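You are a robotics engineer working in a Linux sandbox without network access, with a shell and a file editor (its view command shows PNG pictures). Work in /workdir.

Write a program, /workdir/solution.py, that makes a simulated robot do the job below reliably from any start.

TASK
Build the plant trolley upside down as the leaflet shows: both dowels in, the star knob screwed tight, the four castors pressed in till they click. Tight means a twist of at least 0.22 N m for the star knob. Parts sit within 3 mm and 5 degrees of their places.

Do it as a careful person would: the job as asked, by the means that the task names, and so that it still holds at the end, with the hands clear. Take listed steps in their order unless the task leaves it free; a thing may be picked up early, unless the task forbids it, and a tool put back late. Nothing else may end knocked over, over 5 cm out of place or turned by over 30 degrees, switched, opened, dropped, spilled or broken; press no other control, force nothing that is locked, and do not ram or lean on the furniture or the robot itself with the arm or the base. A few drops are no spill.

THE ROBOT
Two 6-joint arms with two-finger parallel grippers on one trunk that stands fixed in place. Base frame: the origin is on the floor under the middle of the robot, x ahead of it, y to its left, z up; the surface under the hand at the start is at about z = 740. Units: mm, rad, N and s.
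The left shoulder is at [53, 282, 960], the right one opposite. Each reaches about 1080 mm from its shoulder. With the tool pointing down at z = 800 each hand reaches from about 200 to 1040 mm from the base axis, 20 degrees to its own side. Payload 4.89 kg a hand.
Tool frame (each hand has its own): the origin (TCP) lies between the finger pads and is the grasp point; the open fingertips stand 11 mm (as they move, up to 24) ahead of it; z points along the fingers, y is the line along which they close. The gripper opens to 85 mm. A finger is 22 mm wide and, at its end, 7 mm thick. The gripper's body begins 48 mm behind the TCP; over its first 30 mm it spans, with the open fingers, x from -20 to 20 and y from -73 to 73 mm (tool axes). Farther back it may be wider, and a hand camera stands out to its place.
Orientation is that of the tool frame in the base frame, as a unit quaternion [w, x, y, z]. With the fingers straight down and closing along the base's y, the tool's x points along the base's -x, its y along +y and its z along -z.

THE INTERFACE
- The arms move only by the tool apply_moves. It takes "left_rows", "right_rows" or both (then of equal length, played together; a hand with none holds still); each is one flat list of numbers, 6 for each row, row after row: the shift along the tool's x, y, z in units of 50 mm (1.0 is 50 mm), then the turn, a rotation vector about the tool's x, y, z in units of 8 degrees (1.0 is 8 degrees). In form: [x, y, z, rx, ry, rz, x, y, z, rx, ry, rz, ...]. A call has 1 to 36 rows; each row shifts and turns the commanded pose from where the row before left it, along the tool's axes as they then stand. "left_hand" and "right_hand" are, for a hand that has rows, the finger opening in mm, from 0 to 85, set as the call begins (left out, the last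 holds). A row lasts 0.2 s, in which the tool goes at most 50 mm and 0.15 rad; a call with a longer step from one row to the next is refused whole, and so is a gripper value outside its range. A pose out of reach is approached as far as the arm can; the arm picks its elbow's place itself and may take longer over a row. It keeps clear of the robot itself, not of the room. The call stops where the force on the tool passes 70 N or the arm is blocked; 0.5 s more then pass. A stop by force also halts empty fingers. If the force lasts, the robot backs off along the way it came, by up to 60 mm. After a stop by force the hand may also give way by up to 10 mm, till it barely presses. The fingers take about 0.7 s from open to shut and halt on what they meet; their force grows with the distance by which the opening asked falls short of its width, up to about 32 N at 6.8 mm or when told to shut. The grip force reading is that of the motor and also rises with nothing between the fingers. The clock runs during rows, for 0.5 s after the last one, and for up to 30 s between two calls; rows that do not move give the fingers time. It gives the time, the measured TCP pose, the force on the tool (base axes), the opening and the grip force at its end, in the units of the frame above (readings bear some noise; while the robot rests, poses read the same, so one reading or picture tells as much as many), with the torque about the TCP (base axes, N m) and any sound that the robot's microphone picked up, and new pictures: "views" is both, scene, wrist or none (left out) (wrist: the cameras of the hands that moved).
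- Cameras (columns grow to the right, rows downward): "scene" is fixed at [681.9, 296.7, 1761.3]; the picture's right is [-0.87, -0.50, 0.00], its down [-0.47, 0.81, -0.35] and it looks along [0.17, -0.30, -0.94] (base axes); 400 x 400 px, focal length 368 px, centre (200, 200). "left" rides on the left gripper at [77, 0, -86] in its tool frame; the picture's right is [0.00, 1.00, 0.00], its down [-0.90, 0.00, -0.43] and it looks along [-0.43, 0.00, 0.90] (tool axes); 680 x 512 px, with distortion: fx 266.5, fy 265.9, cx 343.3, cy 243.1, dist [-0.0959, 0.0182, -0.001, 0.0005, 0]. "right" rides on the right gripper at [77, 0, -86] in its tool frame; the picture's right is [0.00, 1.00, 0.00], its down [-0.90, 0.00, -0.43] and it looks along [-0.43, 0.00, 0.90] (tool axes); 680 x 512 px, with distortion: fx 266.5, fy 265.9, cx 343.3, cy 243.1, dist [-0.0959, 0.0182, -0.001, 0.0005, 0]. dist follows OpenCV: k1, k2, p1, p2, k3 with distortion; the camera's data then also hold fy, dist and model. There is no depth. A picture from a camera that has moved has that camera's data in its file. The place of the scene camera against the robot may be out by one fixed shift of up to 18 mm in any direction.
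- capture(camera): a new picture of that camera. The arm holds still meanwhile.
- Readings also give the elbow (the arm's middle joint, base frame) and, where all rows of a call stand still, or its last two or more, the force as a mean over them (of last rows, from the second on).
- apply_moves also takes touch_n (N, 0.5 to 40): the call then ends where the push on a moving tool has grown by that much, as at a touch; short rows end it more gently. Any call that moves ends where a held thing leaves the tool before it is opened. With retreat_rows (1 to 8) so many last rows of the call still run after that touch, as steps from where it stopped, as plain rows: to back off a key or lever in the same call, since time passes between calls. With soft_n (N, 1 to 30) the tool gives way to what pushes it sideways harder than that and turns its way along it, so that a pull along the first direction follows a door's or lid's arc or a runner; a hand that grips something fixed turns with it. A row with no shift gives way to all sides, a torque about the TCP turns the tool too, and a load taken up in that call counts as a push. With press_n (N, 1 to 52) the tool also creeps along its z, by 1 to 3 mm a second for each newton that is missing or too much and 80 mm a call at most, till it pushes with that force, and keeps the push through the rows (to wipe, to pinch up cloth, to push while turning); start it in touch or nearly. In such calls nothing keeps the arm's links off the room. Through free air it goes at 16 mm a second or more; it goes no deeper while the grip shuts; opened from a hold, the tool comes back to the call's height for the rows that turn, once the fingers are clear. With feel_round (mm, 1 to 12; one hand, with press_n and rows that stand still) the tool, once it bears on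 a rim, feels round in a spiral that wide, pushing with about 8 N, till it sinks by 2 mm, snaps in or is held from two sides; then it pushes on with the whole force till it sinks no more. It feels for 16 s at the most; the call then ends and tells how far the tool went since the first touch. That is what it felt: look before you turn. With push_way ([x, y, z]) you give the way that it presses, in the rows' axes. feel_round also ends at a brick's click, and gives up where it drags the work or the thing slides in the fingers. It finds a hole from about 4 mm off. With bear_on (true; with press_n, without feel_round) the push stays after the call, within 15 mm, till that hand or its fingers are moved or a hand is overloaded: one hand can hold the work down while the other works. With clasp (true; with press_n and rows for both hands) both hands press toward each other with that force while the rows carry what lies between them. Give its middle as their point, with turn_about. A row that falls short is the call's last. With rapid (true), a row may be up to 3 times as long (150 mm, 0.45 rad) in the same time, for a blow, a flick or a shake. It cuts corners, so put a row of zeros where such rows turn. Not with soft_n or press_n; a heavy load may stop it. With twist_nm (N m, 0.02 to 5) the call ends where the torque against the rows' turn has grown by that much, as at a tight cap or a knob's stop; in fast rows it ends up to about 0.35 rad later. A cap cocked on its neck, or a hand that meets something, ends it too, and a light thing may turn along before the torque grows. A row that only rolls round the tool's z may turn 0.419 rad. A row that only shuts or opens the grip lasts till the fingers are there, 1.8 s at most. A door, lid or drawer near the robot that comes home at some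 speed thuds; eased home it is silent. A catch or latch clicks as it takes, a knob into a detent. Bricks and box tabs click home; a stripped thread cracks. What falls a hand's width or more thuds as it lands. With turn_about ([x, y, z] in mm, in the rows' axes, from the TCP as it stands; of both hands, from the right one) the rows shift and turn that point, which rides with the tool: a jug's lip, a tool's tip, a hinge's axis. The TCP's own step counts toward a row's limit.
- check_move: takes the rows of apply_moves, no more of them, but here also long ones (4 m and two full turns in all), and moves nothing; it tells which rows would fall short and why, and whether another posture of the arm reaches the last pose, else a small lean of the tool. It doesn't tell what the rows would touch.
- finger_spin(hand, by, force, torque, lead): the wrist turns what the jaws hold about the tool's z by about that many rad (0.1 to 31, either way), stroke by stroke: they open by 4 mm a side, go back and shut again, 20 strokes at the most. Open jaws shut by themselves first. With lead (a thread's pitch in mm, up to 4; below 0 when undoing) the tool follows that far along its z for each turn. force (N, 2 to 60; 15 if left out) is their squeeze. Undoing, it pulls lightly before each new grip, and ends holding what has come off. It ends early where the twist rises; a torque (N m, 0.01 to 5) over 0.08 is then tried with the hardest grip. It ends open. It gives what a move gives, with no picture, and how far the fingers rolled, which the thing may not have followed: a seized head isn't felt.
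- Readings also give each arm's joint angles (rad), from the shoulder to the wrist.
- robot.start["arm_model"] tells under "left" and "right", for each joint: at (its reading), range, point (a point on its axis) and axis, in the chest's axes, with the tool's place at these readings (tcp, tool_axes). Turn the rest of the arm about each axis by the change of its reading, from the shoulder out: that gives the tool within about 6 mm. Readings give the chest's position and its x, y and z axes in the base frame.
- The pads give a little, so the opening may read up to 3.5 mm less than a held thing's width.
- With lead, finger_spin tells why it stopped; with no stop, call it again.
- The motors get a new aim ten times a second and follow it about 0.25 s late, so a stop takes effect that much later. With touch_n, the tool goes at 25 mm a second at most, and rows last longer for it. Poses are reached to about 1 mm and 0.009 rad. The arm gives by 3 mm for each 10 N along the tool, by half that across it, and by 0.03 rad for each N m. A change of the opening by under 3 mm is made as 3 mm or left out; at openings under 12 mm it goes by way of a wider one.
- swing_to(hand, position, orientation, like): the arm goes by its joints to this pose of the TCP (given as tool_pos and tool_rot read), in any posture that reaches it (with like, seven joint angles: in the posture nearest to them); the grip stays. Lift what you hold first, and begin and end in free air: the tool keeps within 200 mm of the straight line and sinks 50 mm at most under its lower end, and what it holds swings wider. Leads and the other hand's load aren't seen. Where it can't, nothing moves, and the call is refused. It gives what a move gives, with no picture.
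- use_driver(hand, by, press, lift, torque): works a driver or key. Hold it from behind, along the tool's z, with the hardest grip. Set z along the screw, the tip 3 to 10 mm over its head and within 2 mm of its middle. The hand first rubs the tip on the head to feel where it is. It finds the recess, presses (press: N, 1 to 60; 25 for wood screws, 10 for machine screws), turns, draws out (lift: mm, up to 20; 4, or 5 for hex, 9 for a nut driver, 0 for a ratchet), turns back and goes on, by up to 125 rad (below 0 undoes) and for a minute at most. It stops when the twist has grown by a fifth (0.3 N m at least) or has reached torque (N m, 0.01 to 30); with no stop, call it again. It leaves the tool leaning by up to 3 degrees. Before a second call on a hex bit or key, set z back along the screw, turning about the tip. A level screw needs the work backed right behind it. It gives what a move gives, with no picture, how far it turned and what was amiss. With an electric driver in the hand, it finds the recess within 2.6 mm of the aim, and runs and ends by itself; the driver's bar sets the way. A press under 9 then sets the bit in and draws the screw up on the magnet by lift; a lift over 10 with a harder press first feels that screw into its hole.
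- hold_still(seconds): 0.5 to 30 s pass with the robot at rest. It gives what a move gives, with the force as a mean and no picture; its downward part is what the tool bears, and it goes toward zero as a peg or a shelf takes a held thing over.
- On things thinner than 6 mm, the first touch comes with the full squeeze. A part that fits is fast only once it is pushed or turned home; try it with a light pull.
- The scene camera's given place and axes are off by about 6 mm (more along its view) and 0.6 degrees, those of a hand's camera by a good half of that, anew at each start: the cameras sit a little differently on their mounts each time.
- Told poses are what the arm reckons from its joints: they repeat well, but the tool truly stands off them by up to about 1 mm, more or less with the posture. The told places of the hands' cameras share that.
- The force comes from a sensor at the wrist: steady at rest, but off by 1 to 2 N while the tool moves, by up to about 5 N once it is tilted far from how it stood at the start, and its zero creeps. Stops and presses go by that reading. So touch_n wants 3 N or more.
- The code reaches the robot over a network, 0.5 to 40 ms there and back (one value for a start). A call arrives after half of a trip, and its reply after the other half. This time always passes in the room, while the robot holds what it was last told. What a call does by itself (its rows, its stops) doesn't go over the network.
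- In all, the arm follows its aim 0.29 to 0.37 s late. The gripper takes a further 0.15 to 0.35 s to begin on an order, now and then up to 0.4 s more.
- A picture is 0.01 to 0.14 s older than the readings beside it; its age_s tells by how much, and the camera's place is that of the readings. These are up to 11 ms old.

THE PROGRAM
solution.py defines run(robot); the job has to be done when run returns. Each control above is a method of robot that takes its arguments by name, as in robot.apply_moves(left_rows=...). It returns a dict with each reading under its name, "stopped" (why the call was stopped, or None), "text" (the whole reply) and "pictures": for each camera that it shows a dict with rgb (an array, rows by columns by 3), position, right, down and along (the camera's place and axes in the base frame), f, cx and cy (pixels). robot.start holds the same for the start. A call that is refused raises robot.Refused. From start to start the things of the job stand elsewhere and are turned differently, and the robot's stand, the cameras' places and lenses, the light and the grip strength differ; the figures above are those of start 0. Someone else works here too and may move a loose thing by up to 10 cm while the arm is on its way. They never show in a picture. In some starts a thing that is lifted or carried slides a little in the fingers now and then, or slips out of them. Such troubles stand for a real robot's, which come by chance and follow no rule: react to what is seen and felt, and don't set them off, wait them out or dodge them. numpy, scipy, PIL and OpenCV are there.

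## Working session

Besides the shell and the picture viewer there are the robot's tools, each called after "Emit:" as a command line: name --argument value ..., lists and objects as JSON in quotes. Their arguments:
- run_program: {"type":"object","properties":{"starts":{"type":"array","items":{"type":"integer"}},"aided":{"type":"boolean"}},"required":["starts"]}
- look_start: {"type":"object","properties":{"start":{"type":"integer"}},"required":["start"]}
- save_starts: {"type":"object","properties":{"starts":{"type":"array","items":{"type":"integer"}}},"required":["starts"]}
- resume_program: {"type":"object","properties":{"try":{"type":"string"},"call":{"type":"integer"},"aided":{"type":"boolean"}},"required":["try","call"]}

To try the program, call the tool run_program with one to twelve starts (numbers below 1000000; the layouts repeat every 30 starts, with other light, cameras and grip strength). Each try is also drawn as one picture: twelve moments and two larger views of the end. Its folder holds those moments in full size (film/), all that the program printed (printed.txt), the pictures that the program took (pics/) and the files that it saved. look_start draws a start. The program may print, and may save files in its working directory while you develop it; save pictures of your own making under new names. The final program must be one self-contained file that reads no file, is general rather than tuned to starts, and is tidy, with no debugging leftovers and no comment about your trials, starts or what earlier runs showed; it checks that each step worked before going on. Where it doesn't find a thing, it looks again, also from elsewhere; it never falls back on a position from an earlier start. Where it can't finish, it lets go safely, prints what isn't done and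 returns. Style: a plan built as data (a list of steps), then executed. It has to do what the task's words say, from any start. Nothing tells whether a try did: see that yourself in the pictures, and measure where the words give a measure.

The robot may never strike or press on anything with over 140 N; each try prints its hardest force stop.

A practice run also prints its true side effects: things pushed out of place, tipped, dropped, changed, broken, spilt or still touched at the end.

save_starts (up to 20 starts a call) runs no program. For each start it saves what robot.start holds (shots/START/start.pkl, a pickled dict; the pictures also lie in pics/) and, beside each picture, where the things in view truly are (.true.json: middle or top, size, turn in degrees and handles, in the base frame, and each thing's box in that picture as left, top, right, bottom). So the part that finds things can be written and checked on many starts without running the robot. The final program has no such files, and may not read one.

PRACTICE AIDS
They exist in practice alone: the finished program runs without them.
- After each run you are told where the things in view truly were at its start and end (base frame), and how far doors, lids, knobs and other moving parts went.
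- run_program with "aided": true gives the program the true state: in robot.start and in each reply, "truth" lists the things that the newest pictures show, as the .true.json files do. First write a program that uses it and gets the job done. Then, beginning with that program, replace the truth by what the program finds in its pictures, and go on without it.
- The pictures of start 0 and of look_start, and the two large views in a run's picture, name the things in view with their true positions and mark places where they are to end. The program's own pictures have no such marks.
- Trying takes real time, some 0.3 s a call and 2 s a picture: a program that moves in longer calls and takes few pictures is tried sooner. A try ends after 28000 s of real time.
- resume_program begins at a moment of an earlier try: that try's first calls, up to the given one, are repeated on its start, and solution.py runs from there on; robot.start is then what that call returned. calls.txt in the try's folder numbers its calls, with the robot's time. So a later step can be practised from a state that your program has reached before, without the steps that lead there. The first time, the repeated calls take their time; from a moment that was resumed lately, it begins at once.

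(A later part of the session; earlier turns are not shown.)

```bash
cd /workdir; cat src/h_cell.py
```

```text
# ------------------------------------------------------------------ the cell

STIFFNESS = 1.6     # N for each mm that a hand is told to go beyond what it bears on
MISSED = 4.5        # a part that bears so far above its place has missed the hole


class Cell:
    """The two arms, what is known of the table, and the skills that the plan is carried out with."""

    def __init__(self, robot, wanted):
        self.arms = [Arm(robot, side) for side in ("left", "right")]
        self.floor = Floor()
        self.deck, self.loose = None, []
        self.missing = [(kind, None) for kind in wanted]    # with the place where each was last
        self.failures = []

    @property
    def fitted(self):
        return [self.deck, *self.deck.riders] if self.deck else []

    @property
    def things(self):
        return self.fitted + self.loose

    def part(self, kind):
        return next(thing for thing in self.fitted if thing.kind is kind)

    # ---- moving through free air

    def travel(self, arm, goal, jaws=None):
        """To the goal or as near as the arm reaches, no higher over things than needed.

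        An empty hand stops above the goal if things may be in the way there.
        """
        self.floor.furnish([thing for thing in self.things if thing is not arm.load])
        points = hand_points(round(max(arm.gap, jaws or 0)))
        if arm.load:
            points = np.vstack([points, carry(arm.hold, arm.load.shape.points)])
        if arm.deviation() > 1:
            arm.aim = arm.pose
        way = arm.route(goal)
        lifts = np.maximum(self.floor.depth(self.floor.shunned, carry(way, points)) + 10, 0)
        order = np.arange(len(way))
        lifts = (lifts - 6 * np.maximum(np.abs(order[:, None] - order) - 1, 0)).max(1)
        high = arm.drawn_in(np.array([raised(pose, lift) for pose, lift in zip(way, lifts)]))
        clearance = 0 if arm.load else max(self.floor.depth(self.floor.feared, carry(way[-1], points)) + 6, 0)
        arm.move(*high, raised(way[-1], clearance), jaws=jaws)
        if arm.stopped:
            raise Trouble(f"the {arm.side} arm met something on its way")
        arm.trim(1.3)

    def park(self, arm):
        point = arm.shoulder + [560, 40 * np.sign(arm.shoulder[1]), 70]
        if norm(place(arm.aim) - point) > 20:
            self.travel(arm, shift(point) @ arm.facing(point, 30, 20))

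    def make_room_for(self, arm):
        for other in self.arms:
            if other is not arm:
                self.park(other)

    # ---- finding things

    def look_at(self, arm, point, angle, distance):
        """A picture of the point from so far off, with the hand leaning toward it from one side."""
        self.make_room_for(arm)
        tool = shift(point) @ arm.facing(point, angle, 32) @ shift(-15, 0, -distance)
        self.travel(arm, tool, jaws=None if arm.load else 85)
        return arm.look()

    def look_round(self, arm, point, distance=150):
        return [self.look_at(arm, point, angle, distance + extra) for angle, extra in ((25, 40), (70, 0))]

    def find_deck(self):
        """Its pose, roughly. Of the octagon's eight ways round, the holes tell the right one."""
        for (ahead, aside), arm in product(((800, 130), (850, 400), (600, 0)), self.arms):
            point = np.array([ahead, aside * np.sign(arm.shoulder[1]), TABLE])
            view = self.look_at(arm, point, 25, 260)
            seat_camera(view)
            found = search(DECK, DECK.rests, [view], point, (400, 450), [], tries=4)
            if found:
                decks = [Thing(DECK, DECK.levelled(found.pose) @ turn(yaw * UP)) for yaw in range(0, 360, 45)]
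                for deck in decks:
                    fit([(deck, view)], {deck: [4, 4, 4, 0.05, 0.05, 2]})
                return max(decks, key=lambda deck: deck.support)
        raise Trouble("the deck is nowhere to be seen")

    def calibrate(self):
        """Finds the deck, and fits each camera's mount on it and on the pads."""
        self.deck = deck = self.find_deck()
        for arm in self.arms:
            for back in (30, 0, 70):
                views = self.look_round(arm, deck.at - back * ALONG, 80 + back)
                seat_camera(views[0])
                fit([(thing, view) for view in views for thing in (deck, view.hand)], {deck: [8, 8, 8, 0.01, 0.01, 4]},
                    windows=(12, 9, 6, 4, 3, 2, 2), mount_slack=[2, 2, 2, 0.4, 0.4, 0.4])
                if min(deck.support, views[0].hand.support) > 0.65:
                    break
            if deck.support < 0.5:
                raise Trouble(f"the {arm.side} camera does not show the deck clearly")

    def follow_deck(self):
        """Finds the deck anew, with what is on it. It is taken to have turned as little as may be."""
        deck, arm = self.deck, min(self.arms, key=lambda arm: arm.load is not None)
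        last, results = deck.pose, []
        views = self.look_round(arm, deck.at, 200)
        for _, hunch in [(0, last)] + hunches(DECK, *DECK.colours, DECK.rests, views, deck.at, (250, 250), [])[:3]:
            yaw = wrap(bearing(hunch[:3, 0]) - bearing(last[:3, 0]), 45)
            deck.pose = shift((place(hunch) - place(last)) * [1, 1, 0]) @ last @ turn(yaw * UP)
            fit([(deck, view) for view in views], {deck: [8, 8, 2, 0.02, 0.02, 5]}, self.things, (12, 9, 6, 4, 3, 2, 2))
            results.append((deck.support, deck.pose))
        support, pose = max(results, key=lambda result: result[0])
        deck.pose = pose if support > 0.5 else last

    def survey(self, farther_out=0):
        """Looks over the table for the missing parts, and maps it."""
        deck, views = self.deck, []
        for arm in reversed(self.arms):
            side = np.sign(arm.shoulder[1]) * ACROSS
            middle = deck.at + farther_out * side
            views.append(self.look_at(arm, middle + 40 * ALONG + 100 * side, 45, 170))
            views += self.look_round(arm, middle - 70 * ALONG + 290 * side)
            views.append(self.look_at(arm, middle - 260 * ALONG + 60 * side, 25, 200))
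        for any_rest in (False, True):
            self.take_stock(views, deck.at - 120 * ALONG, (300, 560), any_rest)
        self.floor.survey(views, self.things, deck)

    def take_stock(self, views, centre, reach, any_rest=True):
        for entry in sorted(self.missing, key=lambda entry: -entry[0].shape.radius):
            kind = entry[0]
            thing = search(kind, kind.ways_to_lie if any_rest else kind.rests[:1], views, centre, reach, self.things)
            if thing:
                self.missing = [other for other in self.missing if other is not entry]
                self.loose.append(thing)

    def lose(self, thing):
        self.loose.remove(thing)
        self.missing.append((thing.kind, thing.at))

    def loose_parts(self, kind):
        """The loose parts of a kind. What went missing is looked for where it was last, then everywhere."""
        for last in [last for _, last in self.missing if last is not None]:
            point = np.r_[last[:2], self.deck.at[2]]
            for arm in sorted(self.arms, key=lambda arm: norm(arm.shoulder - point)):
                if any(other is last for _, other in self.missing):
                    self.take_stock(self.look_round(arm, point), point, (220, 220))
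        self.missing = [(lost, None) for lost, _ in self.missing]
        for farther_out in (0, -90, 110):
            if not any(thing.kind is kind for thing in self.loose):
                self.survey(farther_out)
        return [thing for thing in self.loose if thing.kind is kind]

    # ---- taking and leaving

    def sight(self, thing, views):
        """Fits a loose thing to new views, searching nearby if it fits poorly. Tells whether it lies unexpectedly."""
        start, others = thing.pose, [other for other in self.things if other is not thing]
        surprise = mistaken(thing, views, [4] * 6, self.things)
        locate(thing, views, self.things)
        if thing.support < 0.6:
            match = search(thing.kind, thing.kind.ways_to_lie, views, thing.at, (80, 80), others)
            if match and match.support > max(thing.support + 0.06, 0.55):
                thing.pose, thing.support, surprise = match.pose, match.support, True
        latest = Thing(thing.kind, thing.pose)
        fit([(latest, views[-1])], {latest: [0.5] * 6}, others)
        if min(thing.support, latest.support) < 0.4:
            thing.pose = start
            self.lose(thing)
            raise Trouble(f"the {thing.kind.name} is not where it was")
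        return surprise

    def grasp(self, transfer):
        arm, thing, grip = transfer.arm, transfer.thing, transfer.grip
        self.make_room_for(arm)
        thing.pose, views = transfer.start, []
        for back, up in ((60, 65), (0, 45)):
            tool = thing.pose @ grip.approach
            self.travel(arm, shift(up * UP - back * unit(tool[:3, 2] * [1, 1, 0])) @ tool, jaws=85)
            views.append(arm.look())
        surprise = self.sight(thing, views)
        tool = thing.pose @ grip.approach
        if surprise or not arm.reaches(tool):
            raise Trouble(f"the {thing.kind.name} does not lie as that grip needs it")
        self.failures.append(tool)
        arm.move(raised(tool, 32), jaws=grip.opening)
        arm.trim()
        arm.move(raised(tool, 6), step=4, touch_n=8, rest=0)
        if not arm.stopped:
            arm.move(tool, step=3, touch_n=8)
        if norm(place(arm.pose) - place(tool)) > 2.5:
            self.withdraw(arm)
            raise Trouble(f"the hand met something above the {thing.kind.name}")
        arm.move(wait=2, jaws=0)
        if not -3.5 < arm.gap - grip.width < (2 if transfer.final else 5):
            self.let_go(arm, grip)
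            self.lose(thing)
            raise Trouble(f"the fingers did not get the {thing.kind.name} as meant")
        self.failures.pop()
        error = inverse(arm.pose) @ tool
        arm.hold = shift(place(error) * [1, 0, 1]) @ turn(turn_of(error) * ACROSS) @ inverse(grip.tool)
        arm.load, arm.grip = thing, grip

    def holds_fast(self, arm):
        """Tries with a light pull whether the held part is fast to the work."""
        level = raised(arm.aim, arm.push)
        arm.move(level)
        idle = arm.force[2]
        arm.move(raised(level, 4), step=4)
        pull = idle - arm.force[2]
        arm.move(level, step=4)
        return pull > 4

    def withdraw(self, arm, height=50):
        arm.move(*arm.drawn_in(np.array([raised(arm.pose, height * share) for share in (0.5, 1)])), step=20)

    def let_go(self, arm, grip):
        arm.load = None
        arm.move(arm.aim @ shift(-20 * UP), wait=4, jaws=grip.opening, step=10, rest=0)
        self.withdraw(arm, 35)

    def check_hold(self, arm, view):
        """Sees whether the held thing has slid in the fingers."""
        roll = 4 if arm.grip.rolls else 0.1
        thing, slack = arm.load, [4, 0.2, 4, roll, 5, 0.15]
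        slides = [arm.pose @ shift(x, 0, z) @ turn_about(place(arm.hold), angle * ACROSS) @ inverse(arm.pose)
                  for x, z, angle in product(range(-16, 17, 8), range(-16, 17, 8), range(-60, 61, 20))]
        mistaken(thing, [view], slack, [], slides)
        held = thing.pose
        for _ in range(2):
            refine(thing, [view], slack, [])
        slid, support = thing.pose, thing.support
        thing.pose = held
        refine(thing, [view], [0.5, 0.2, 0.5, roll, 0.3, 0.15], [])
        if support > max(thing.support + 0.06, 0.4):
            thing.pose, thing.support = slid, support
        arm.hold = inverse(arm.pose) @ thing.pose

    def lower(self, arm, tool, feels=2):
        """Straight down till the load bears, feeling for the hole if that is early. Returns how far short it ends."""
        def short():
            return place(arm.pose)[2] - place(tool)[2]

        arm.move(raised(tool, -3), step=3, touch_n=5)
        for _ in range(feels):
            if short() > MISSED:
                before = short()
                arm.move(raised(arm.aim, -2), step=2, rest=0)
                arm.move(rest=5, press_n=8, feel_round=4, push_way=(-UP @ arm.aim[:3, :3]).tolist())
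                arm.aim = raised(arm.pose, 0 if arm.stopped else -8 / STIFFNESS)
                if short() > before - 3:
                    break
                if short() > MISSED:
                    arm.move(raised(arm.aim, -short() - 3), step=3, touch_n=5)
        return short()

    def set_down(self, arm):
        """Lowers the held thing till it bears on something, and lets go."""
        thing = arm.load
        self.lower(arm, raised(arm.aim, TABLE - thing.at[2]), feels=0)
        arm.ease()
        thing.pose = thing.kind.levelled(thing.pose)
        self.let_go(arm, arm.grip)

    def lay_down(self, arm, pose):
        self.travel(arm, raised(pose, 45 if arm.holds_askew else 22) @ inverse(arm.hold))
        self.check_hold(arm, arm.look())
        if not arm.holds_askew and arm.reaches(pose @ inverse(arm.hold)):
            arm.move(raised(pose, 22) @ inverse(arm.hold))
        self.set_down(arm)

    def put_away(self, arm):
        """Lays the held thing on the bare table, with as little turning of the hand as may be."""
        self.withdraw(arm, 30)
        poses = resting_poses(arm.load.kind, self.floor, self.arms)
        tools = poses @ inverse(arm.hold)
        costs = effort(arm, arm.grip.opening, tools, self.floor) + np.abs(tools - arm.aim)[:, :3, :3].sum((1, 2)) / 5
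        if not np.isfinite(costs).any():
            raise Trouble(f"there is no clear place for the {arm.load.kind.name}")
        self.lay_down(arm, poses[costs.argmin()])

    def recover(self):
        """After trouble: puts down what is still held, notes what was dropped and lifts the hands."""
        for arm in self.arms:
            for put_down in (self.put_away, self.set_down):
                try:
                    if arm.load:
                        put_down(arm)
                except Trouble as trouble:
                    print(trouble)
            while arm.dropped:
                self.lose(arm.dropped.pop())
                self.withdraw(arm, 30)

    # ---- fitting

    def offer(self, arm, step, work, seat):
        """Brings the held part into its place, seat being its pose in the work's axes, without force."""
        def tool(height):
            return raised(work.pose @ seat @ inverse(arm.hold), height)

        def look():
            view = arm.look()
            self.check_hold(arm, view)
            if arm.holds_askew:
                raise Trouble(f"the {arm.load.kind.name} has slid too far in the fingers")
            refine(self.deck, [view], [3, 3, 1, 0.01, 0.01, 2.6], self.things)
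            if work is not self.deck:
                refine(work, [view], [0.3, 0.3, 0.05, 0.01, 0.01, 0.2], self.things)
            return self.deck.support

        for _ in range(3):
            self.travel(arm, shift(-45 * unit(tool(0)[:3, 2] * [1, 1, 0])) @ tool(step.entry + 25))
            if look() < 0.4:
                self.follow_deck()
                continue
            self.travel(arm, tool(step.entry + 8))
            look()
            if not arm.reaches(tool(0)):
                break
            arm.move(tool(step.entry + 4))
            arm.trim()
            short = self.lower(arm, tool(step.rest))
            if short <= MISSED:
                return
            self.withdraw(arm, step.entry + 20 - short)
        raise Trouble(f"the {arm.load.kind.name} does not go in")

    def press(self, arm, force, until=None):
        """Pushes straight down with up to so much force, or till the sound until is heard, and eases off."""
        arm.heard = ""
        for share in (0.8, 1, 1):
            more = share * force / STIFFNESS - arm.push
            if more > 1.5 and not (until and until in arm.heard):
                arm.move(raised(arm.aim, -more), step=4)
        arm.ease()

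    def push_home(self, arm, home, was_fast):
        self.press(arm, 12)

    def click_in(self, arm, home, was_fast):
        """A part that seems fast without a click may only be jammed: it is let go, to be pressed with a new grip."""
        name = arm.load.kind.name
        self.press(arm, 33, until="snap")
        if "snap" in arm.heard:
            return
        if self.holds_fast(arm):
            if was_fast:
                return
            self.let_go(arm, arm.grip)
        raise Trouble(f"the {name} did not click")

    def screw_tight(self, arm, home, was_fast, pitch=1.25):
        """Turns the held knob clockwise, stroke by stroke, till it pries the jaws apart or holds the wrist back.

        Either takes about 0.5 N m. Each stroke begins with the hand as it grips the knob in the pose home.
        """
        knob, grip, stroke = arm.load, arm.grip, arm.load.kind.stroke
        axis, start = knob.at, raised(arm.aim, arm.push)

        def arc(first, last, push=0.0):
            return [raised(turn_about(axis, -angle * UP) @ start, -push - angle * pitch / 360)
                    for angle in np.linspace(first, last, 1 + int(np.ceil(abs(last - first) / 7.5)))[1:]]

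        def turned(pose):
            return -turn_of(pose @ inverse(start))[2]

        if not was_fast:
            arm.move(*arc(0, stroke, push=4))
            if not self.holds_fast(arm):
                arm.move(*arc(stroke, 0, push=-6))
                raise Trouble("the thread did not take")
        start = shift(knob.at - place(home)) @ home @ grip.tool
        arm.load, snug = None, arm.gap
        for _ in range(60):
            arm.move(*arc(turned(arm.aim), 0), wait=5, jaws=grip.opening)
            arm.trim(1.2)
            arm.move(*arc(0, stroke), wait=5, jaws=0, twist_nm=0.45)
            snug = min(snug, arm.gap)
            if arm.gap < grip.width - 4:
                break
            angle, lags, signs = turned(arm.pose) if arm.stopped else stroke, [], 0
            while angle < stroke + 5 and (lags or arm.stopped or snug + 0.6 < arm.gap):
                arm.move(*arc(angle, angle + 2.5))
                angle += 2.5
                lags.append(angle - turned(arm.pose))
                signs = signs + 1 if arm.gap > snug + 0.25 or lags[-1] > lags[0] + 1.2 else 0
                if signs == 2:
                    arm.move(*arc(angle, angle - 1))
                    knob.pose = arm.pose @ inverse(grip.tool)
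                    return
            start = raised(start, -stroke * pitch / 360)
        self.let_go(arm, grip)
        raise Trouble("the star knob does not come tight")

    def confirm(self, arm, step, thing, work, seat):
        """Lets go and sees that the part sits in its place. If it was felt to be fast, only its height is in doubt."""
        self.let_go(arm, arm.grip)
        views = []
        for back in (0, 60):
            self.travel(arm, shift(-back * unit(arm.aim[:3, 2] * [1, 1, 0])) @ arm.aim, jaws=85)
            views.append(arm.look())
        refine(self.deck, views, [2, 2, 1, 0.01, 0.01, 2.6], self.things)
        locate(thing, views, self.things)
        foot = shift(thing.kind.foot)
        error = inverse(work.pose @ seat @ foot) @ thing.pose @ foot
        aside, above = norm(place(error)[:2]), place(error)[2]
        askew = norm(turn_of(error)) if len(thing.kind.yaws) == 2 else tilt_of(error)
        if step.rest:
            if thing.support > 0.55 and above > 4:
                raise Trouble(f"the {thing.kind.name} stands {above:.1f} mm above its place")
        elif thing.support < 0.4:
            self.lose(thing)
            raise Trouble(f"the {thing.kind.name} is not seen in its place")
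        elif max(aside, above) > 2.8 or askew > 4.5:
            raise Trouble(f"the {thing.kind.name} sits {max(aside, above):.1f} mm and {askew:.0f} degrees off")
        thing.pose = work.pose @ seat @ foot @ turn(bearing(error[:3, 0]) * UP) @ inverse(foot)
        self.loose.remove(thing)
        self.deck.take_on(thing)

    def fit_part(self, step, onto, spot):
        self.failures = []
        for _ in range(16):
            try:
                things, work = self.loose_parts(step.kind), self.part(onto)
                if not things:
                    break
                goal = work.pose @ shift(spot) @ turn(step.yaw * UP)
                there = [thing for thing in things if norm(thing.at - place(goal)) < thing.shape.radius + 10]
                transfer = best_transfer(self.arms, there or things, goal, self.floor, self.things, self.failures)
                if not transfer:
                    self.lose((there or things)[0])
                    raise Trouble(f"no hand reaches the {step.kind.name}")
                arm, seat = transfer.arm, inverse(work.pose) @ transfer.end
                self.grasp(transfer)
                begun = there and step.rest and transfer.final and tilt_of(transfer.thing.pose) < 15
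                was_fast = begun and self.holds_fast(arm)
                if not was_fast:
                    arm.move(raised(arm.aim, 32), step=8, rest=0)
                    if not transfer.final:
                        self.lay_down(arm, transfer.end)
                        continue
                    self.offer(arm, step, work, seat)
                step.fasten(self, arm, work.pose @ seat, was_fast)
                return self.confirm(arm, step, transfer.thing, work, seat)
            except Trouble as trouble:
                print(f"{step.name}: {trouble}")
                self.recover()
        raise Trouble(f"no {step.kind.name} was found that could be fitted")

    def carry_out(self, step):
        """Fills the step's places, the farthest first."""
        def distance(entry):
            return norm(place(self.part(entry[0]).pose @ shift(entry[1]))[:2])

        for onto, spot in sorted(step.places, key=distance, reverse=True):
            self.fit_part(step, onto, spot)
```

```bash
cd /workdir; cat src/g_planner.py src/f_floor.py
```

```text
# ------------------------------------------------------------ choosing grips

@dataclass
class Transfer:
    """One arm takes the thing, which has the pose start, to the pose end: its goal or a place to lay it down."""
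    cost: float
    arm: Arm
    grip: Grip
    thing: Thing
    start: np.ndarray
    end: np.ndarray
    final: bool


PAD_SPOTS = {(0, 9): 0.8, (0, 3.5): 1.1, (-8, 3): 1.3, (8, 3): 1.3}     # (across, back from the tip): cost
REGRIP = 2.5    # what it costs to lay a thing down and take it anew


def effort(arm, opening, tools, floor, blind=0.5, failures=()):
    """What it costs to grip in these tool poses; more with slanting jaws, the camera underneath, or like a failure."""
    cost = arm.strain(tools) + blind * (tools[..., 2, 0] < -0.1) + 6 * np.maximum(np.abs(tools[..., 2, 1]) - 0.15, 0)
    reached = np.isfinite(cost)
    cost[reached] += floor.crowding(carry(tools[reached], hand_points(opening)))
    for failure in failures:
        cost += 2 * np.exp(-(((tools - failure) / [0.4, 0.4, 0.4, 20]) ** 2).sum((-1, -2)))
    return cost


def fitting_effort(arm, grip, goals, stroke, floor):
    if not grip.final:
        return np.full(len(goals), np.inf)
    tools = np.array([goals @ turn(-angle * UP) @ grip.tool for angle in {0, stroke}])
    unbroken = np.ptp(arm.posture(tools)[2], axis=0) < 150
    return np.where(unbroken, effort(arm, grip.opening, tools, floor, blind=3).sum(0), np.inf)


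def makeshift_grips(arm, thing, floor, failures):
    """For each of its pinches, the grips that best suit the thing where it lies now. They serve only to move it."""
    hands = np.array([attitude(azimuth, lean) @ turn(tip * ALONG) @ turn(roll * UP) for azimuth, lean, tip, roll in
                      product(range(0, 360, 8), (0, 15, 30, 40, 50, 60), (0, -10, 10), (0, 180))])
    hands = turn(-turn_of(thing.pose)) @ hands
    found = []
    for pinch in thing.kind.pinches:
        axes = np.vstack([pinch.axes, np.negative(pinch.axes)])
        swings = np.array([swing_onto(hand[:3, 1], axes[(axes @ hand[:3, 1]).argmax()]) for hand in hands])
        near = norm(swings) < 15
        askew = np.array([shift(point) @ hand for point in pinch.points for hand in hands[near]]).reshape(-1, 4, 4)
        square = np.array([shift(point) @ turn(swing) @ hand for point in pinch.points
                           for hand, swing in zip(hands[near], swings[near])]).reshape(-1, 4, 4)
        misfit = np.tile(norm(swings[near]), len(pinch.points)) / 25
        for (across, back), spot_cost in PAD_SPOTS.items():
            to_tcp = shift(-across, 0, back - fingertip(pinch.width))
            x, y, z = np.moveaxis(carry(inverse(square @ to_tcp), thing.shape.points), -1, 0)
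            by_the_pads = (np.abs(x) < 13) & (z < fingertip(pinch.width) + 1.5)
            in_the_way = by_the_pads & (np.abs(y) > pinch.width / 2 + 1.2) | (z < -40)
            for play, play_cost in ((20, 0.0), (10, 0.5)):
                grip = Grip(None, None, pinch.width, spot_cost + play_cost, False, play)
                cost = effort(arm, grip.opening, thing.pose @ askew @ to_tcp, floor, failures=failures) + misfit
                cost[in_the_way.any(1)] = np.inf
                found += [replace(grip, tool=square[i] @ to_tcp, approach=askew[i] @ to_tcp, cost=grip.cost + misfit[i])
                          for i in np.argsort(cost)[:3] if np.isfinite(cost[i])]
    return found


def resting_poses(kind, floor, arms):
    """Poses in which a thing of the kind can be laid on the bare table between the arms."""
    spots = floor.clearings(kind.shape.radius + 35, np.mean([arm.shoulder for arm in arms], 0) + 660 * ALONG)
    return np.reshape([shift(spot + kind.height(lay) * UP) @ turn(yaw * UP) @ lay
                       for spot, lay, yaw in product(spots, kind.lays, range(0, 360, 20))], (-1, 4, 4))


def best_transfer(arms, things, goal, floor, everything, failures):
    """The cheapest first leg that brings one of the things (all of a kind) with its foot to the goal, or None.

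    If no grip suits both ends well, the thing is laid on the table, as often as needed, for a change of grip.
    """
    kind = things[0].kind
    twins = np.array(kind.twins)
    goals = np.array([goal @ turn(yaw * UP) @ shift(np.negative(kind.foot)) for yaw in kind.yaws])

    def cheapest(ways, ends, end_costs, final):
        options = []
        for thing in things:
            floor.furnish([other for other in everything if other is not thing])
            starts = thing.pose @ twins
            for (arm, grip), end_cost in zip(ways, end_costs):
                tools = starts @ grip.approach
                cost = effort(arm, grip.opening, tools, floor, failures=failures) + grip.cost
                if np.isfinite(cost.min() + end_cost.min(initial=np.inf)):
                    now, first, last = (arm.posture(poses)[2] for poses in (arm.aim, tools[:, None], ends @ grip.tool))
                    cost = cost[:, None] + end_cost + np.abs(first - now) / 2000 + np.abs(last - first) / 400
                    i, j = np.unravel_index(cost.argmin(), cost.shape)
                    options.append(Transfer(cost[i, j], arm, grip, thing, starts[i], ends[j], final))
        return sorted(options, key=lambda option: option.cost)[:1]

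    ways = list(product(arms, kind.grips))
    floor.furnish(everything)
    fitting = np.array([fitting_effort(arm, grip, goals, kind.stroke, floor) for arm, grip in ways])
    options = cheapest(ways, goals, fitting, True)
    if options and options[0].cost < REGRIP:
        return options[0]

    floor.furnish([other for other in everything if other not in things[:1]])
    ways += [(arm, grip) for arm in arms for grip in makeshift_grips(arm, things[0], floor, failures)]
    floor.furnish(everything)
    lays = resting_poses(kind, floor, arms)
    laying = np.array([effort(arm, grip.opening, lays @ grip.tool, floor) for arm, grip in ways])
    laying = np.minimum(laying, 2 + laying / 10) + REGRIP
    settled = np.reshape([kind.levelled(lay) for lay in lays], (-1, 1, 4, 4))
    taking = np.array([effort(arm, grip.opening, settled @ twins @ grip.tool, floor).min(1) + grip.cost
                       for arm, grip in ways[:len(fitting)]])
    onward = np.full(len(lays), 12.0)
    for _ in range(3):
        rest_of_way = np.c_[fitting, laying[:len(fitting)] + onward].min(1)
        onward = np.minimum(onward, (taking + rest_of_way[:, None]).min(0))
    options += cheapest(ways, lays, laying + onward, False)
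    return min(options, key=lambda option: option.cost, default=None)


# --------------------------------------------------------------------- floor

def disc(radius):
    return oval(radius / Floor.CELL)


class Floor:
    """Heights on a grid over the table: those that are known (sure) and those that are feared."""
    CELL = 2.5
    XS, YS = np.arange(200, 1400, CELL), np.arange(-900, 900, CELL)

    def __init__(self):
        self.ground = np.full((len(self.XS), len(self.YS)), TABLE, np.float32)
        self.clutter = self.ground + 60
        self.bare = np.zeros(self.ground.shape, np.uint8)
        self.furnish([])

    def cells(self, points):
        return (points[..., :2] - [self.XS[0], self.YS[0]]) / self.CELL

    def survey(self, views, things, deck):
        """Tells the deck's mat and the bare table by their colours. Anything else on the mat is a low holder."""
        def plain(colour, z):
            total = sum(view.flatten(view.layers(view.match(colour), things), self.XS, self.YS, z) for view in views)
            return cv2.morphologyEx(np.uint8(total[..., 0] > 0.2 * total[..., 1] + 0.01), cv2.MORPH_CLOSE, disc(3))

        mat_level = deck.at[2] - DECK.height(UPRIGHT)
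        mat = plain(MAT_COLOUR, mat_level)
        patches = cv2.morphologyEx(mat, cv2.MORPH_OPEN, disc(5))
        under_deck, extent = np.zeros_like(mat), np.zeros_like(mat)
        paint(under_deck, self.cells(deck.pieces()[0])[:, ::-1], 1)
        labels = cv2.connectedComponents(patches | cv2.dilate(under_deck, disc(15)))[1]
        joined = (patches | under_deck) & np.uint8(labels == labels[under_deck > 0][0])
        paint(extent, cv2.boxPoints(cv2.minAreaRect(cv2.findNonZero(joined))), 1)
        table = cv2.morphologyEx(plain(TABLE_COLOUR, TABLE) & ~extent, cv2.MORPH_OPEN, disc(25))
        self.bare = cv2.morphologyEx(table | extent, cv2.MORPH_CLOSE, disc(20)) & ~extent
        holders = cv2.morphologyEx(extent & ~mat, cv2.MORPH_OPEN, disc(3))
        self.ground = np.where(extent, mat_level, TABLE).astype(np.float32)
        self.clutter = self.ground + np.float32(np.where(extent | self.bare, 17 * holders, 60))

    def furnish(self, things):
        """Puts these things, and no others, on the map."""
        tops = np.zeros_like(self.ground)
        for corners in sorted((corners for thing in things for corners in thing.pieces()), key=lambda c: c[:, 2].max()):
            paint(tops, self.cells(corners)[:, ::-1], corners[:, 2].max())
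        self.sure = np.maximum(self.ground, tops)
        self.feared = np.maximum(self.clutter, cv2.dilate(tops, disc(3)))
        self.shunned = cv2.dilate(self.feared, disc(20))

    def depth(self, heights, points):
        """How far the deepest of the points (along the last axis but one) lies under these heights."""
        i, j = np.moveaxis(np.clip(self.cells(points).round(), 0, np.array(heights.shape) - 1).astype(int), -1, 0)
        return (heights[i, j] - points[..., 2]).max(-1)

    def crowding(self, points):
        return np.maximum(self.depth(self.sure, points), 0) + np.clip(self.depth(self.feared, points) + 1, 0, 40) / 8

    def clearings(self, radius, near):
        """A few places near the point with room for a thing of that radius on the bare table."""
        room = cv2.distanceTransform(self.bare & (self.sure == TABLE), cv2.DIST_L2, 5) * self.CELL
        i, j = np.nonzero(room > min(radius, room.max() - 5))
        places, found = np.c_[self.XS[i], self.YS[j], np.full(len(i), TABLE)], []
        while len(places) and len(found) < 4 and room.max() > 30:
            found.append(places[norm(places - near).argmin()])
            places = places[norm(places - found[-1]) > 100]
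        return found
```

```bash
cd /workdir; cat src/e_arms.py; sed -n 1,195p src/c_parts.py
```

```text
# ---------------------------------------------------------------------- arms

STILL = np.zeros(6)


class Arm:
    """One arm: its reach, its last readings and the pose that it was last told (aim)."""

    def __init__(self, robot, side):
        self.robot, self.side = robot, side
        model = robot.start["arm_model"][side]
        points, axes = np.array(model["point"]), np.array(model["axis"])
        self.shoulder = robot.start["chest position"] + points[0] @ robot.start["chest axes"]
        self.offset = (points[5] - points[0]) @ axes[1]
        self.length = norm(np.cross(np.diff(points[[0, 3, 4]], axis=0), axes[1])).sum()
        self.link = abs((points[6] - points[5]) @ axes[5])
        self.hand = (model["tcp"] - points[5]) @ model["tool_axes"][2]
        self.roll_limit = np.degrees(model["range"][6][1])
        self.mount = np.eye(4)      # how the camera stands off its told place
        self.load = self.grip = self.hold = None    # the held thing, its grip and its pose in the tool's axes
        self.dropped, self.heard = [], ""
        self.read(robot.start)
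        self.aim = self.pose

    def read(self, reply):
        def value(name):
            return np.array(reply[f"{self.side}_{name}"], float)
        self.pose = shift(value("tool_pos"))
        self.pose[:3, :3] = Rotation.from_quat(np.roll(value("tool_rot"), -1)).as_matrix()
        self.force, self.torque, self.gap = value("contact_force"), value("ft_torque"), float(value("finger_gap"))
        self.stopped = reply["stopped"]
        self.heard += reply.get("heard") or ""

    def posture(self, tools):
        """For tool poses: the arm's bearing, the reach to spare, the last joint's roll and the wrist's height."""
        pointing = tools[..., :3, 2]
        wrist = place(tools) - self.hand * pointing - self.shoulder
        swing = np.radians(bearing(wrist)) - np.arcsin(np.clip(self.offset / norm(wrist[..., :2]), -1, 1))
        sideways = np.stack([-np.sin(swing), np.cos(swing), 0 * swing], -1)
        link = unit(np.cross(pointing, sideways))
        wrist = wrist - self.link * link
        roll = bearing(np.einsum("...i,...ij->...j", -link, tools[..., :3, :2]))
        return np.degrees(swing), self.length - norm(np.cross(wrist, sideways)), roll, wrist[..., 2] + self.shoulder[2]

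    def strain(self, tools):
        """What it costs to work in these poses: nothing far from every limit, infinite beyond one."""
        _, spare, roll, height = self.posture(tools)
        margins = np.array([(spare - 7) / 30, (self.roll_limit - 2.5 - np.abs(roll)) / 6,
                            (height - TABLE - 80) / 40, (tools[..., 2, 2] + 0.28) / -0.25])
        return np.where(margins.min(0) < 0, np.inf, 0.3 * np.maximum(1 - margins, 0).sum(0))

    def reaches(self, tool):
        _, spare, roll, _ = self.posture(tool)
        return spare > 1.5 and abs(roll) < self.roll_limit - 0.5

    def facing(self, point, angle, lean):
        """An attitude at the point, turned off the arm's own bearing to the side that the wrist is on."""
        roll = self.posture(self.aim)[2]
        side = -np.sign(roll if abs(roll) > 60 else self.shoulder[1])
        return attitude(self.posture(shift(point) @ attitude(0, 0))[0] + side * angle, lean)

    def drawn_in(self, tools):
        """A row of poses, each moved toward the shoulder as far as it and its neighbours need."""
        inward = unit((self.shoulder - place(tools)) * [1, 1, 0])
        steps = np.arange(0, 400, 4)
        trials = np.repeat(tools[None], len(steps), 0)
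        trials[..., :3, 3] += steps[:, None, None] * inward
        needed = steps[(self.posture(trials)[1] > 7).argmax(0)]
        order = np.arange(len(tools))
        tools = tools.copy()
        tools[:, :3, 3] += (needed - 20 * np.abs(order[:, None] - order)).max(1)[:, None] * inward
        return tools

    def route(self, goal):
        """Poses from the aim to the goal, turning the way round that the last joint allows."""
        ends = np.array([self.aim, goal])
        swing, _, roll, _ = self.posture(ends)
        about = np.diff(swing + roll)[0]
        yaw = about + wrap(np.diff(bearing(ends[:, :3, 1]))[0] - about)
        tip = turn_of(inverse(self.aim) @ turn(-yaw * UP) @ goal)
        way = place(goal) - place(self.aim)
        shares = np.linspace(0, 1, 2 + int(max(norm(way) / 35, np.hypot(yaw, norm(tip)) / 7.5)))
        return self.drawn_in(np.array([shift(share * way) @ turn_about(place(self.aim), share * yaw * UP)
                                       @ self.aim @ turn(share * tip) for share in shares]))

    def rows_to(self, goal, step):
        """Rows for a straight move of the aim to the goal. They are rounded as the robot would round them."""
        start, move = self.aim, inverse(self.aim) @ goal
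        way, swing, rows = place(move), turn_of(move), []
        for share in np.linspace(0, 1, 2 + int(max(norm(way) / step, norm(swing) / 8) * 0.98))[1:]:
            row = inverse(self.aim) @ start @ shift(share * way) @ turn(share * swing)
            row = np.r_[place(row), turn_of(row)].round(1)
            self.aim = self.aim @ shift(row[:3]) @ turn(row[3:])
            rows.append(row / [50, 50, 50, 8, 8, 8])
        return rows

    def move(self, *goals, step=45, wait=0, rest=2, jaws=None, **options):
        """Straight through the goals, with still rows before (wait) and after (rest)."""
        rows = [STILL] * wait + [row for goal in goals for row in self.rows_to(goal, step)] + [STILL] * rest
        if jaws is not None:
            options[f"{self.side}_hand"] = float(jaws)
        for first in range(0, len(rows), 36):
            options[f"{self.side}_rows"] = np.ravel(rows[first:first + 36]).tolist()
            self.read(self.robot.apply_moves(**options))
            if self.stopped:
                self.aim = self.pose
                break
        if self.load:
            self.load.pose = self.pose @ self.hold
            if self.gap < self.grip.width - 6 or "left the tool" in (self.stopped or ""):
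                self.dropped.append(self.load)
                self.load = None
                raise Trouble(f"the {self.dropped[-1].kind.name} slipped out of the fingers")

    def deviation(self):
        """How far the measured pose stands off the aim, in mm or about as many degrees."""
        error = inverse(self.aim) @ self.pose
        return max(norm(place(error)), 1.3 * norm(turn_of(error)))

    def trim(self, allowed=0.45):
        """In free air: takes out a deviation that is more than allowed."""
        goal = self.aim
        for _ in range(2):
            if self.deviation() > allowed:
                self.aim = self.pose
                self.move(goal)

    @property
    def push(self):
        """How far the aim lies under the measured pose."""
        return place(self.pose)[2] - place(self.aim)[2]

    @property
    def slide_axes(self):
        """The axes for the held thing's play: the tool's, but if it can roll, with x along its axle."""
        if not self.grip.rolls:
            return self.pose
        return self.pose @ shift(place(self.hold)) @ turn(-bearing(self.hold[[0, 2], 1]) * ACROSS)

    @property
    def holds_askew(self):
        """Whether the held thing has slid or swung so far in the fingers that its pose is in doubt."""
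        error = self.grip.tool @ self.hold
        return norm(place(error)) > 8 + self.load.shape.radius / 20 or norm(turn_of(error)) > 16

    def ease(self):
        """Takes the downward push off."""
        if self.push > 1:
            self.move(raised(self.aim, self.push - 0.5), step=8)

    def look(self):
        return View(self.robot.capture(camera=self.side)["pictures"][self.side], self)


# --------------------------------------------------------------------- parts

@dataclass(eq=False)
class Grip:
    tool: np.ndarray        # the tool's pose in the part's axes, with the jaws shut on it
    approach: np.ndarray    # the same before they shut; if they stand askew, they turn the part
    width: float
    cost: float             # how much less welcome it is than the best grip
    final: bool             # whether the part can be fitted with it, or only moved
    play: float = 20.0      # by so much the open jaws are wider than the part
    rolls: bool = False     # whether the jaws hold a round face, so that the part can roll about its own y

    @property
    def opening(self):
        return min(round(self.width + self.play), 85)


@dataclass
class Pinch:
    """A way to take a part that lies awkwardly: the jaws close on one of the points, along one of the axes."""
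    width: float
    points: list
    axes: list


def grips(rest, point, azimuths, leans, width, behind=0, on_pad=(-11, 0), cost=0.0, final=True):
    """Grips on a part that lies as rest says, with the camera on either side; the first lean is the best.

    The spot on_pad (across, and back from the tip) comes so far behind the point; by default it is
    the pads' lowest corner.
    """
    to_tcp = shift(-on_pad[0], 0, on_pad[1] - fingertip(width))
    found = []
    for azimuth, lean, roll in product(azimuths, leans, (0, 180)):
        spot = shift(point) @ turn(azimuth * UP) @ shift(-behind * ALONG) @ attitude(0, lean)
        tool = inverse(rest) @ spot @ to_tcp @ turn(roll * UP)
        found.append(Grip(tool, tool, width, cost + abs(lean - leans[0]) / 100, final))
    return found


@dataclass(eq=False)
class Kind:
    """A kind of part. Its origin is the middle of its coloured pieces, and z is up once it is fitted."""
    name: str
    shape: Shape
    colours: list       # as seen where the gripper's palm reads 70; in full light it may have a second, paler one
    coloured: int       # so many of the shape's first pieces look so
    period: int         # degrees about z after which it is the same again
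    rests: list         # the ways it can lie on a flat top; it comes in the first
    foot: tuple = (0, 0, 0)     # the point that goes to the place named in the plan
    grips: list = ()
    pinches: list = ()
    twins: list = (np.eye(4),)  # turns that leave it the same, and so give more grips
    lookalikes: list = ()       # moves that leave most of its outline in place, and so may deceive a fit
    leanings: list = ()         # further ways in which it may lie, against an edge
    yaws: list = (0, 180)       # turns about z in which it may be fitted
    lays: list = ()             # how it may be laid down for a change of grip; it settles into the nearest rest
    stroke: float = 0.0         # the hand must be free to turn it so far, clockwise, where it is fitted
    least_support: float = 0.45     # a match with a smaller share of its marks in the pictures is not believed

    @property
    def ways_to_lie(self):
        return [*self.rests, *self.leanings]

    def height(self, rest):
        return -carry(rest, self.shape.points)[:, 2].min()

    def levelled(self, pose):
        """The pose nearest to this one in which the part lies in one of its rests."""
        ups = np.array([(rest @ twin)[2, :3] for rest in self.rests for twin in self.twins]) @ pose[:3, :3].T
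        return turn_about(place(pose), swing_onto(ups[ups[:, 2].argmax()], UP)) @ pose


UPRIGHT, INVERTED, ON_SIDE, ON_OTHER_SIDE = (turn(angle * ALONG) for angle in (0, 180, 90, -90))
ANY_YAW = range(0, 360, 5)


def deck():
    shape = Shape([drum(125 / np.cos(np.pi / 8), -15, 0, 8, 22.5), drum(4, 0, 27)],
                  [rim(10.6, shift(x, 0, 0)) for x in (-60, 60)])
    return Kind("deck", shape, [(156, 117, 92)], 1, 180, [UPRIGHT])


def dowel():
    lying = turn(-90 * ACROSS)
    return Kind(
        "dowel", Shape([drum(5, -12.8, 12.8)], socket=-2), [(190, 155, 100), (205, 176, 118)], 1, 10,
        [UPRIGHT, lying], (0, 0, -13),
        grips=grips(UPRIGHT, UP, [0], [35, 25, 45], 10, behind=3)
        + grips(lying, -4 * UP, [0], [40, 30, 50, 15], 10, behind=7, final=False),
        pinches=[Pinch(10, np.outer((-7, 0, 7), UP), ring(1, count=72)), Pinch(25.8, [np.zeros(3)], [UP])],
        twins=[flip @ turn(yaw * UP) for flip in (UPRIGHT, INVERTED) for yaw in range(0, 360, 10)],
        leanings=[turn(30 * ACROSS), turn(60 * ACROSS)], yaws=ANY_YAW, lays=[UPRIGHT, lying])


def batten(name, colours, notch_side, holes):
    """It lies along x; holes: {x: diameter}."""
    sides = -20, 20
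    pieces = [box((20.3, 120), sides, (-9, 9)), box((-120, -20.3), sides, (-9, 9)),
              box((-20.3, 20.3), sides, (0, -9 * notch_side))]
    rims = [rim(size, face @ shift(x, 0, 0 if x == 0 and side == notch_side else 9))
            for x, size in holes.items() for side, face in ((1, UPRIGHT), (-1, INVERTED))]
    square = (grips(UPRIGHT, -6 * UP, [0, 180], [40, 35, 45, 50, 55], 40, behind=43)
              + grips(UPRIGHT, -6 * UP, [0, 180], [40, 20], 40, cost=0.5, final=False))
    askew = [replace(grip, approach=turn_about(place(grip.tool), slant * UP) @ grip.tool,
                     cost=grip.cost + abs(slant) / 60)
             for grip, slant in product(square, range(-18, 19, 6))]
    on_edge = [grip for rest in (ON_SIDE, ON_OTHER_SIDE) for grip in
               grips(rest, 8 * UP, [0, 180], [10, 25], 18, behind=45, cost=0.5, final=False)]
    along = np.outer((-100, -75, -40, 40, 75, 100), ALONG)
    return Kind(
        name, Shape(pieces, rims), colours, 3, 180, [UPRIGHT, INVERTED, ON_SIDE, ON_OTHER_SIDE], (0, 0, -9),
        grips=askew + on_edge,
        pinches=[Pinch(40, along, [ACROSS]), Pinch(18, [*along + 10 * ACROSS, *along - 10 * ACROSS], [UP])],
        lookalikes=[shift(x, 0, 0) @ flip for flip in (UPRIGHT, INVERTED) for x in range(-54, 55, 9)],
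        leanings=[turn(40 * ALONG), turn(140 * ALONG)],
        lays=[turn(angle * ALONG) for angle in (0, 43, -43, 108, -108)], least_support=0.6)


def knob():
    outline = ring(17.3 + 3.1 * np.cos(np.radians(np.arange(72) * 30)), count=72)
    lobes = [np.vstack([np.roll(outline, 6 - 12 * k, 0)[[0, 3, 4, 5, 6, 7, 8, 9, 12]], np.zeros(3)]) for k in range(6)]
    shape = Shape([np.vstack([lobe - 6.3 * UP, lobe + 6.3 * UP]) for lobe in lobes] + [drum(11.5, -16.7, -6.3)])
    return Kind(
        "star knob", shape, [(84, 84, 85)], 7, 60, [UPRIGHT, INVERTED, ON_SIDE, turn(59 * ALONG)], (0, 0, -16.7),
        grips=grips(UPRIGHT, -14 * UP, [0], [45, 50], 35.5, behind=1)
        + grips(UPRIGHT, np.zeros(3), [90], range(0, 360, 15), 40.5, on_pad=(0, 2), cost=0.5, final=False),
        pinches=[Pinch(35.5, [np.zeros(3)], ring(1, count=6, first=30)), Pinch(23, [-12 * UP], ring(1, count=72)),
                 Pinch(23, ring(6, -5.2, 6), [UP])],
        twins=[turn(yaw * UP) for yaw in range(0, 360, 60)], lookalikes=[INVERTED],
        yaws=range(0, 360, 2), lays=[UPRIGHT, INVERTED, ON_SIDE], stroke=60)


def castor():
    """Its stem points down and its wheel trails along x."""
    foot = np.array([-11, 0, -31])
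    legs = [np.vstack([foot + box((-11.5, 13.7), ys, (8.6,)), *(carry(ON_SIDE, ring(8, -y, 6)) for y in ys)])
            for ys in ((9.7, 11.2), (-11.2, -9.7))]
    shape = Shape([carry(ON_SIDE, drum(19.8, -7.6, 7.6, 32)), carry(ON_SIDE, drum(13.1, -7.8, 7.8)), *legs,
                   foot + drum(13.3, 0, 8.6), foot + drum(3, -15, 0, 12)], socket=-32)
    by_fork = (grips(UPRIGHT, foot + [9, 0, 12], [0, 180], [50, 45, 55, 60, 64], 23)
               + grips(UPRIGHT, np.zeros(3), [0], range(0, 360, 15), 23, on_pad=(0, 14), cost=0.7))
    by_tread = []
    for rest, stem in ((ON_SIDE, 90), (ON_OTHER_SIDE, -90)):
        other_ways = stem + np.array([-25, 25, 155, 180, 205])
        by_tread += grips(rest, -10 * UP, [stem], [38, 32, 44], 39.5, behind=4, cost=0.5)
        by_tread += grips(rest, -10 * UP, other_ways, [35, 20], 39.5, behind=3, cost=0.7, final=False)
    tip, round_stem = foot - 15 * UP, ring(1, count=72)
    rests = [UPRIGHT, ON_SIDE, ON_OTHER_SIDE, turn(58 * ACROSS), turn(-102 * ACROSS)]
    return Kind(
        "castor", shape, [(190, 92, 80)], 1, 360, rests, foot,
        grips=by_fork + [replace(grip, rolls=True) for grip in by_tread],
        pinches=[Pinch(23, [np.zeros(3), foot / 2], [ACROSS]), Pinch(39.5, [np.zeros(3)], carry(ON_SIDE, round_stem)),
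                 Pinch(26.4, [foot + 4 * UP], round_stem), Pinch(6, [foot - 9 * UP], round_stem),
                 Pinch(67.5, [0.3 * tip], [unit(tip)])],
        lookalikes=[flip @ turn(angle * ACROSS) for flip in (UPRIGHT, INVERTED) for angle in range(0, 360, 15)],
        leanings=[turn(angle * ALONG) @ turn(80 * ACROSS) for angle in (-60, -30, 30, 60)],
        yaws=ANY_YAW, lays=rests[1:])


DECK, DOWEL, KNOB, CASTOR = deck(), dowel(), knob(), castor()
LOWER = batten("lower batten", [(212, 201, 172)], 1, {-100: 8.8, -60: 11.2, 0: 9, 60: 11.2, 100: 8.8})
UPPER = batten("upper batten", [(192, 162, 108), (210, 184, 140)], -1, {-100: 8.8, 0: 9, 100: 8.8})
MAT_COLOUR, TABLE_COLOUR = (101, 108, 113), (215, 202, 172)


class Thing:
    """A part in the room. Once fitted it rides on its base, and moves with that."""

    def __init__(self, kind, pose, shape=None):
        self.kind, self.shape = kind, shape or kind.shape
        self.base, self.riders, self.own_pose = None, [], pose
        self.support = 0.0      # the share of its marks that the last fit found in the pictures
        self.shown = 0.0        # the weight of all the marks that it looked for

    @property
    def pose(self):
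        return self.base.pose @ self.own_pose if self.base else self.own_pose

    @pose.setter
    def pose(self, pose):
        self.own_pose = inverse(self.base.pose) @ pose if self.base else pose

    @property
    def at(self):
        return place(self.pose)

    def pieces(self):
        return [carry(self.pose, solid.corners) for solid in self.shape.solids]

    def take_on(self, rider):
        rider.base, rider.own_pose = self, inverse(self.pose) @ rider.pose
        self.riders.append(rider)
```

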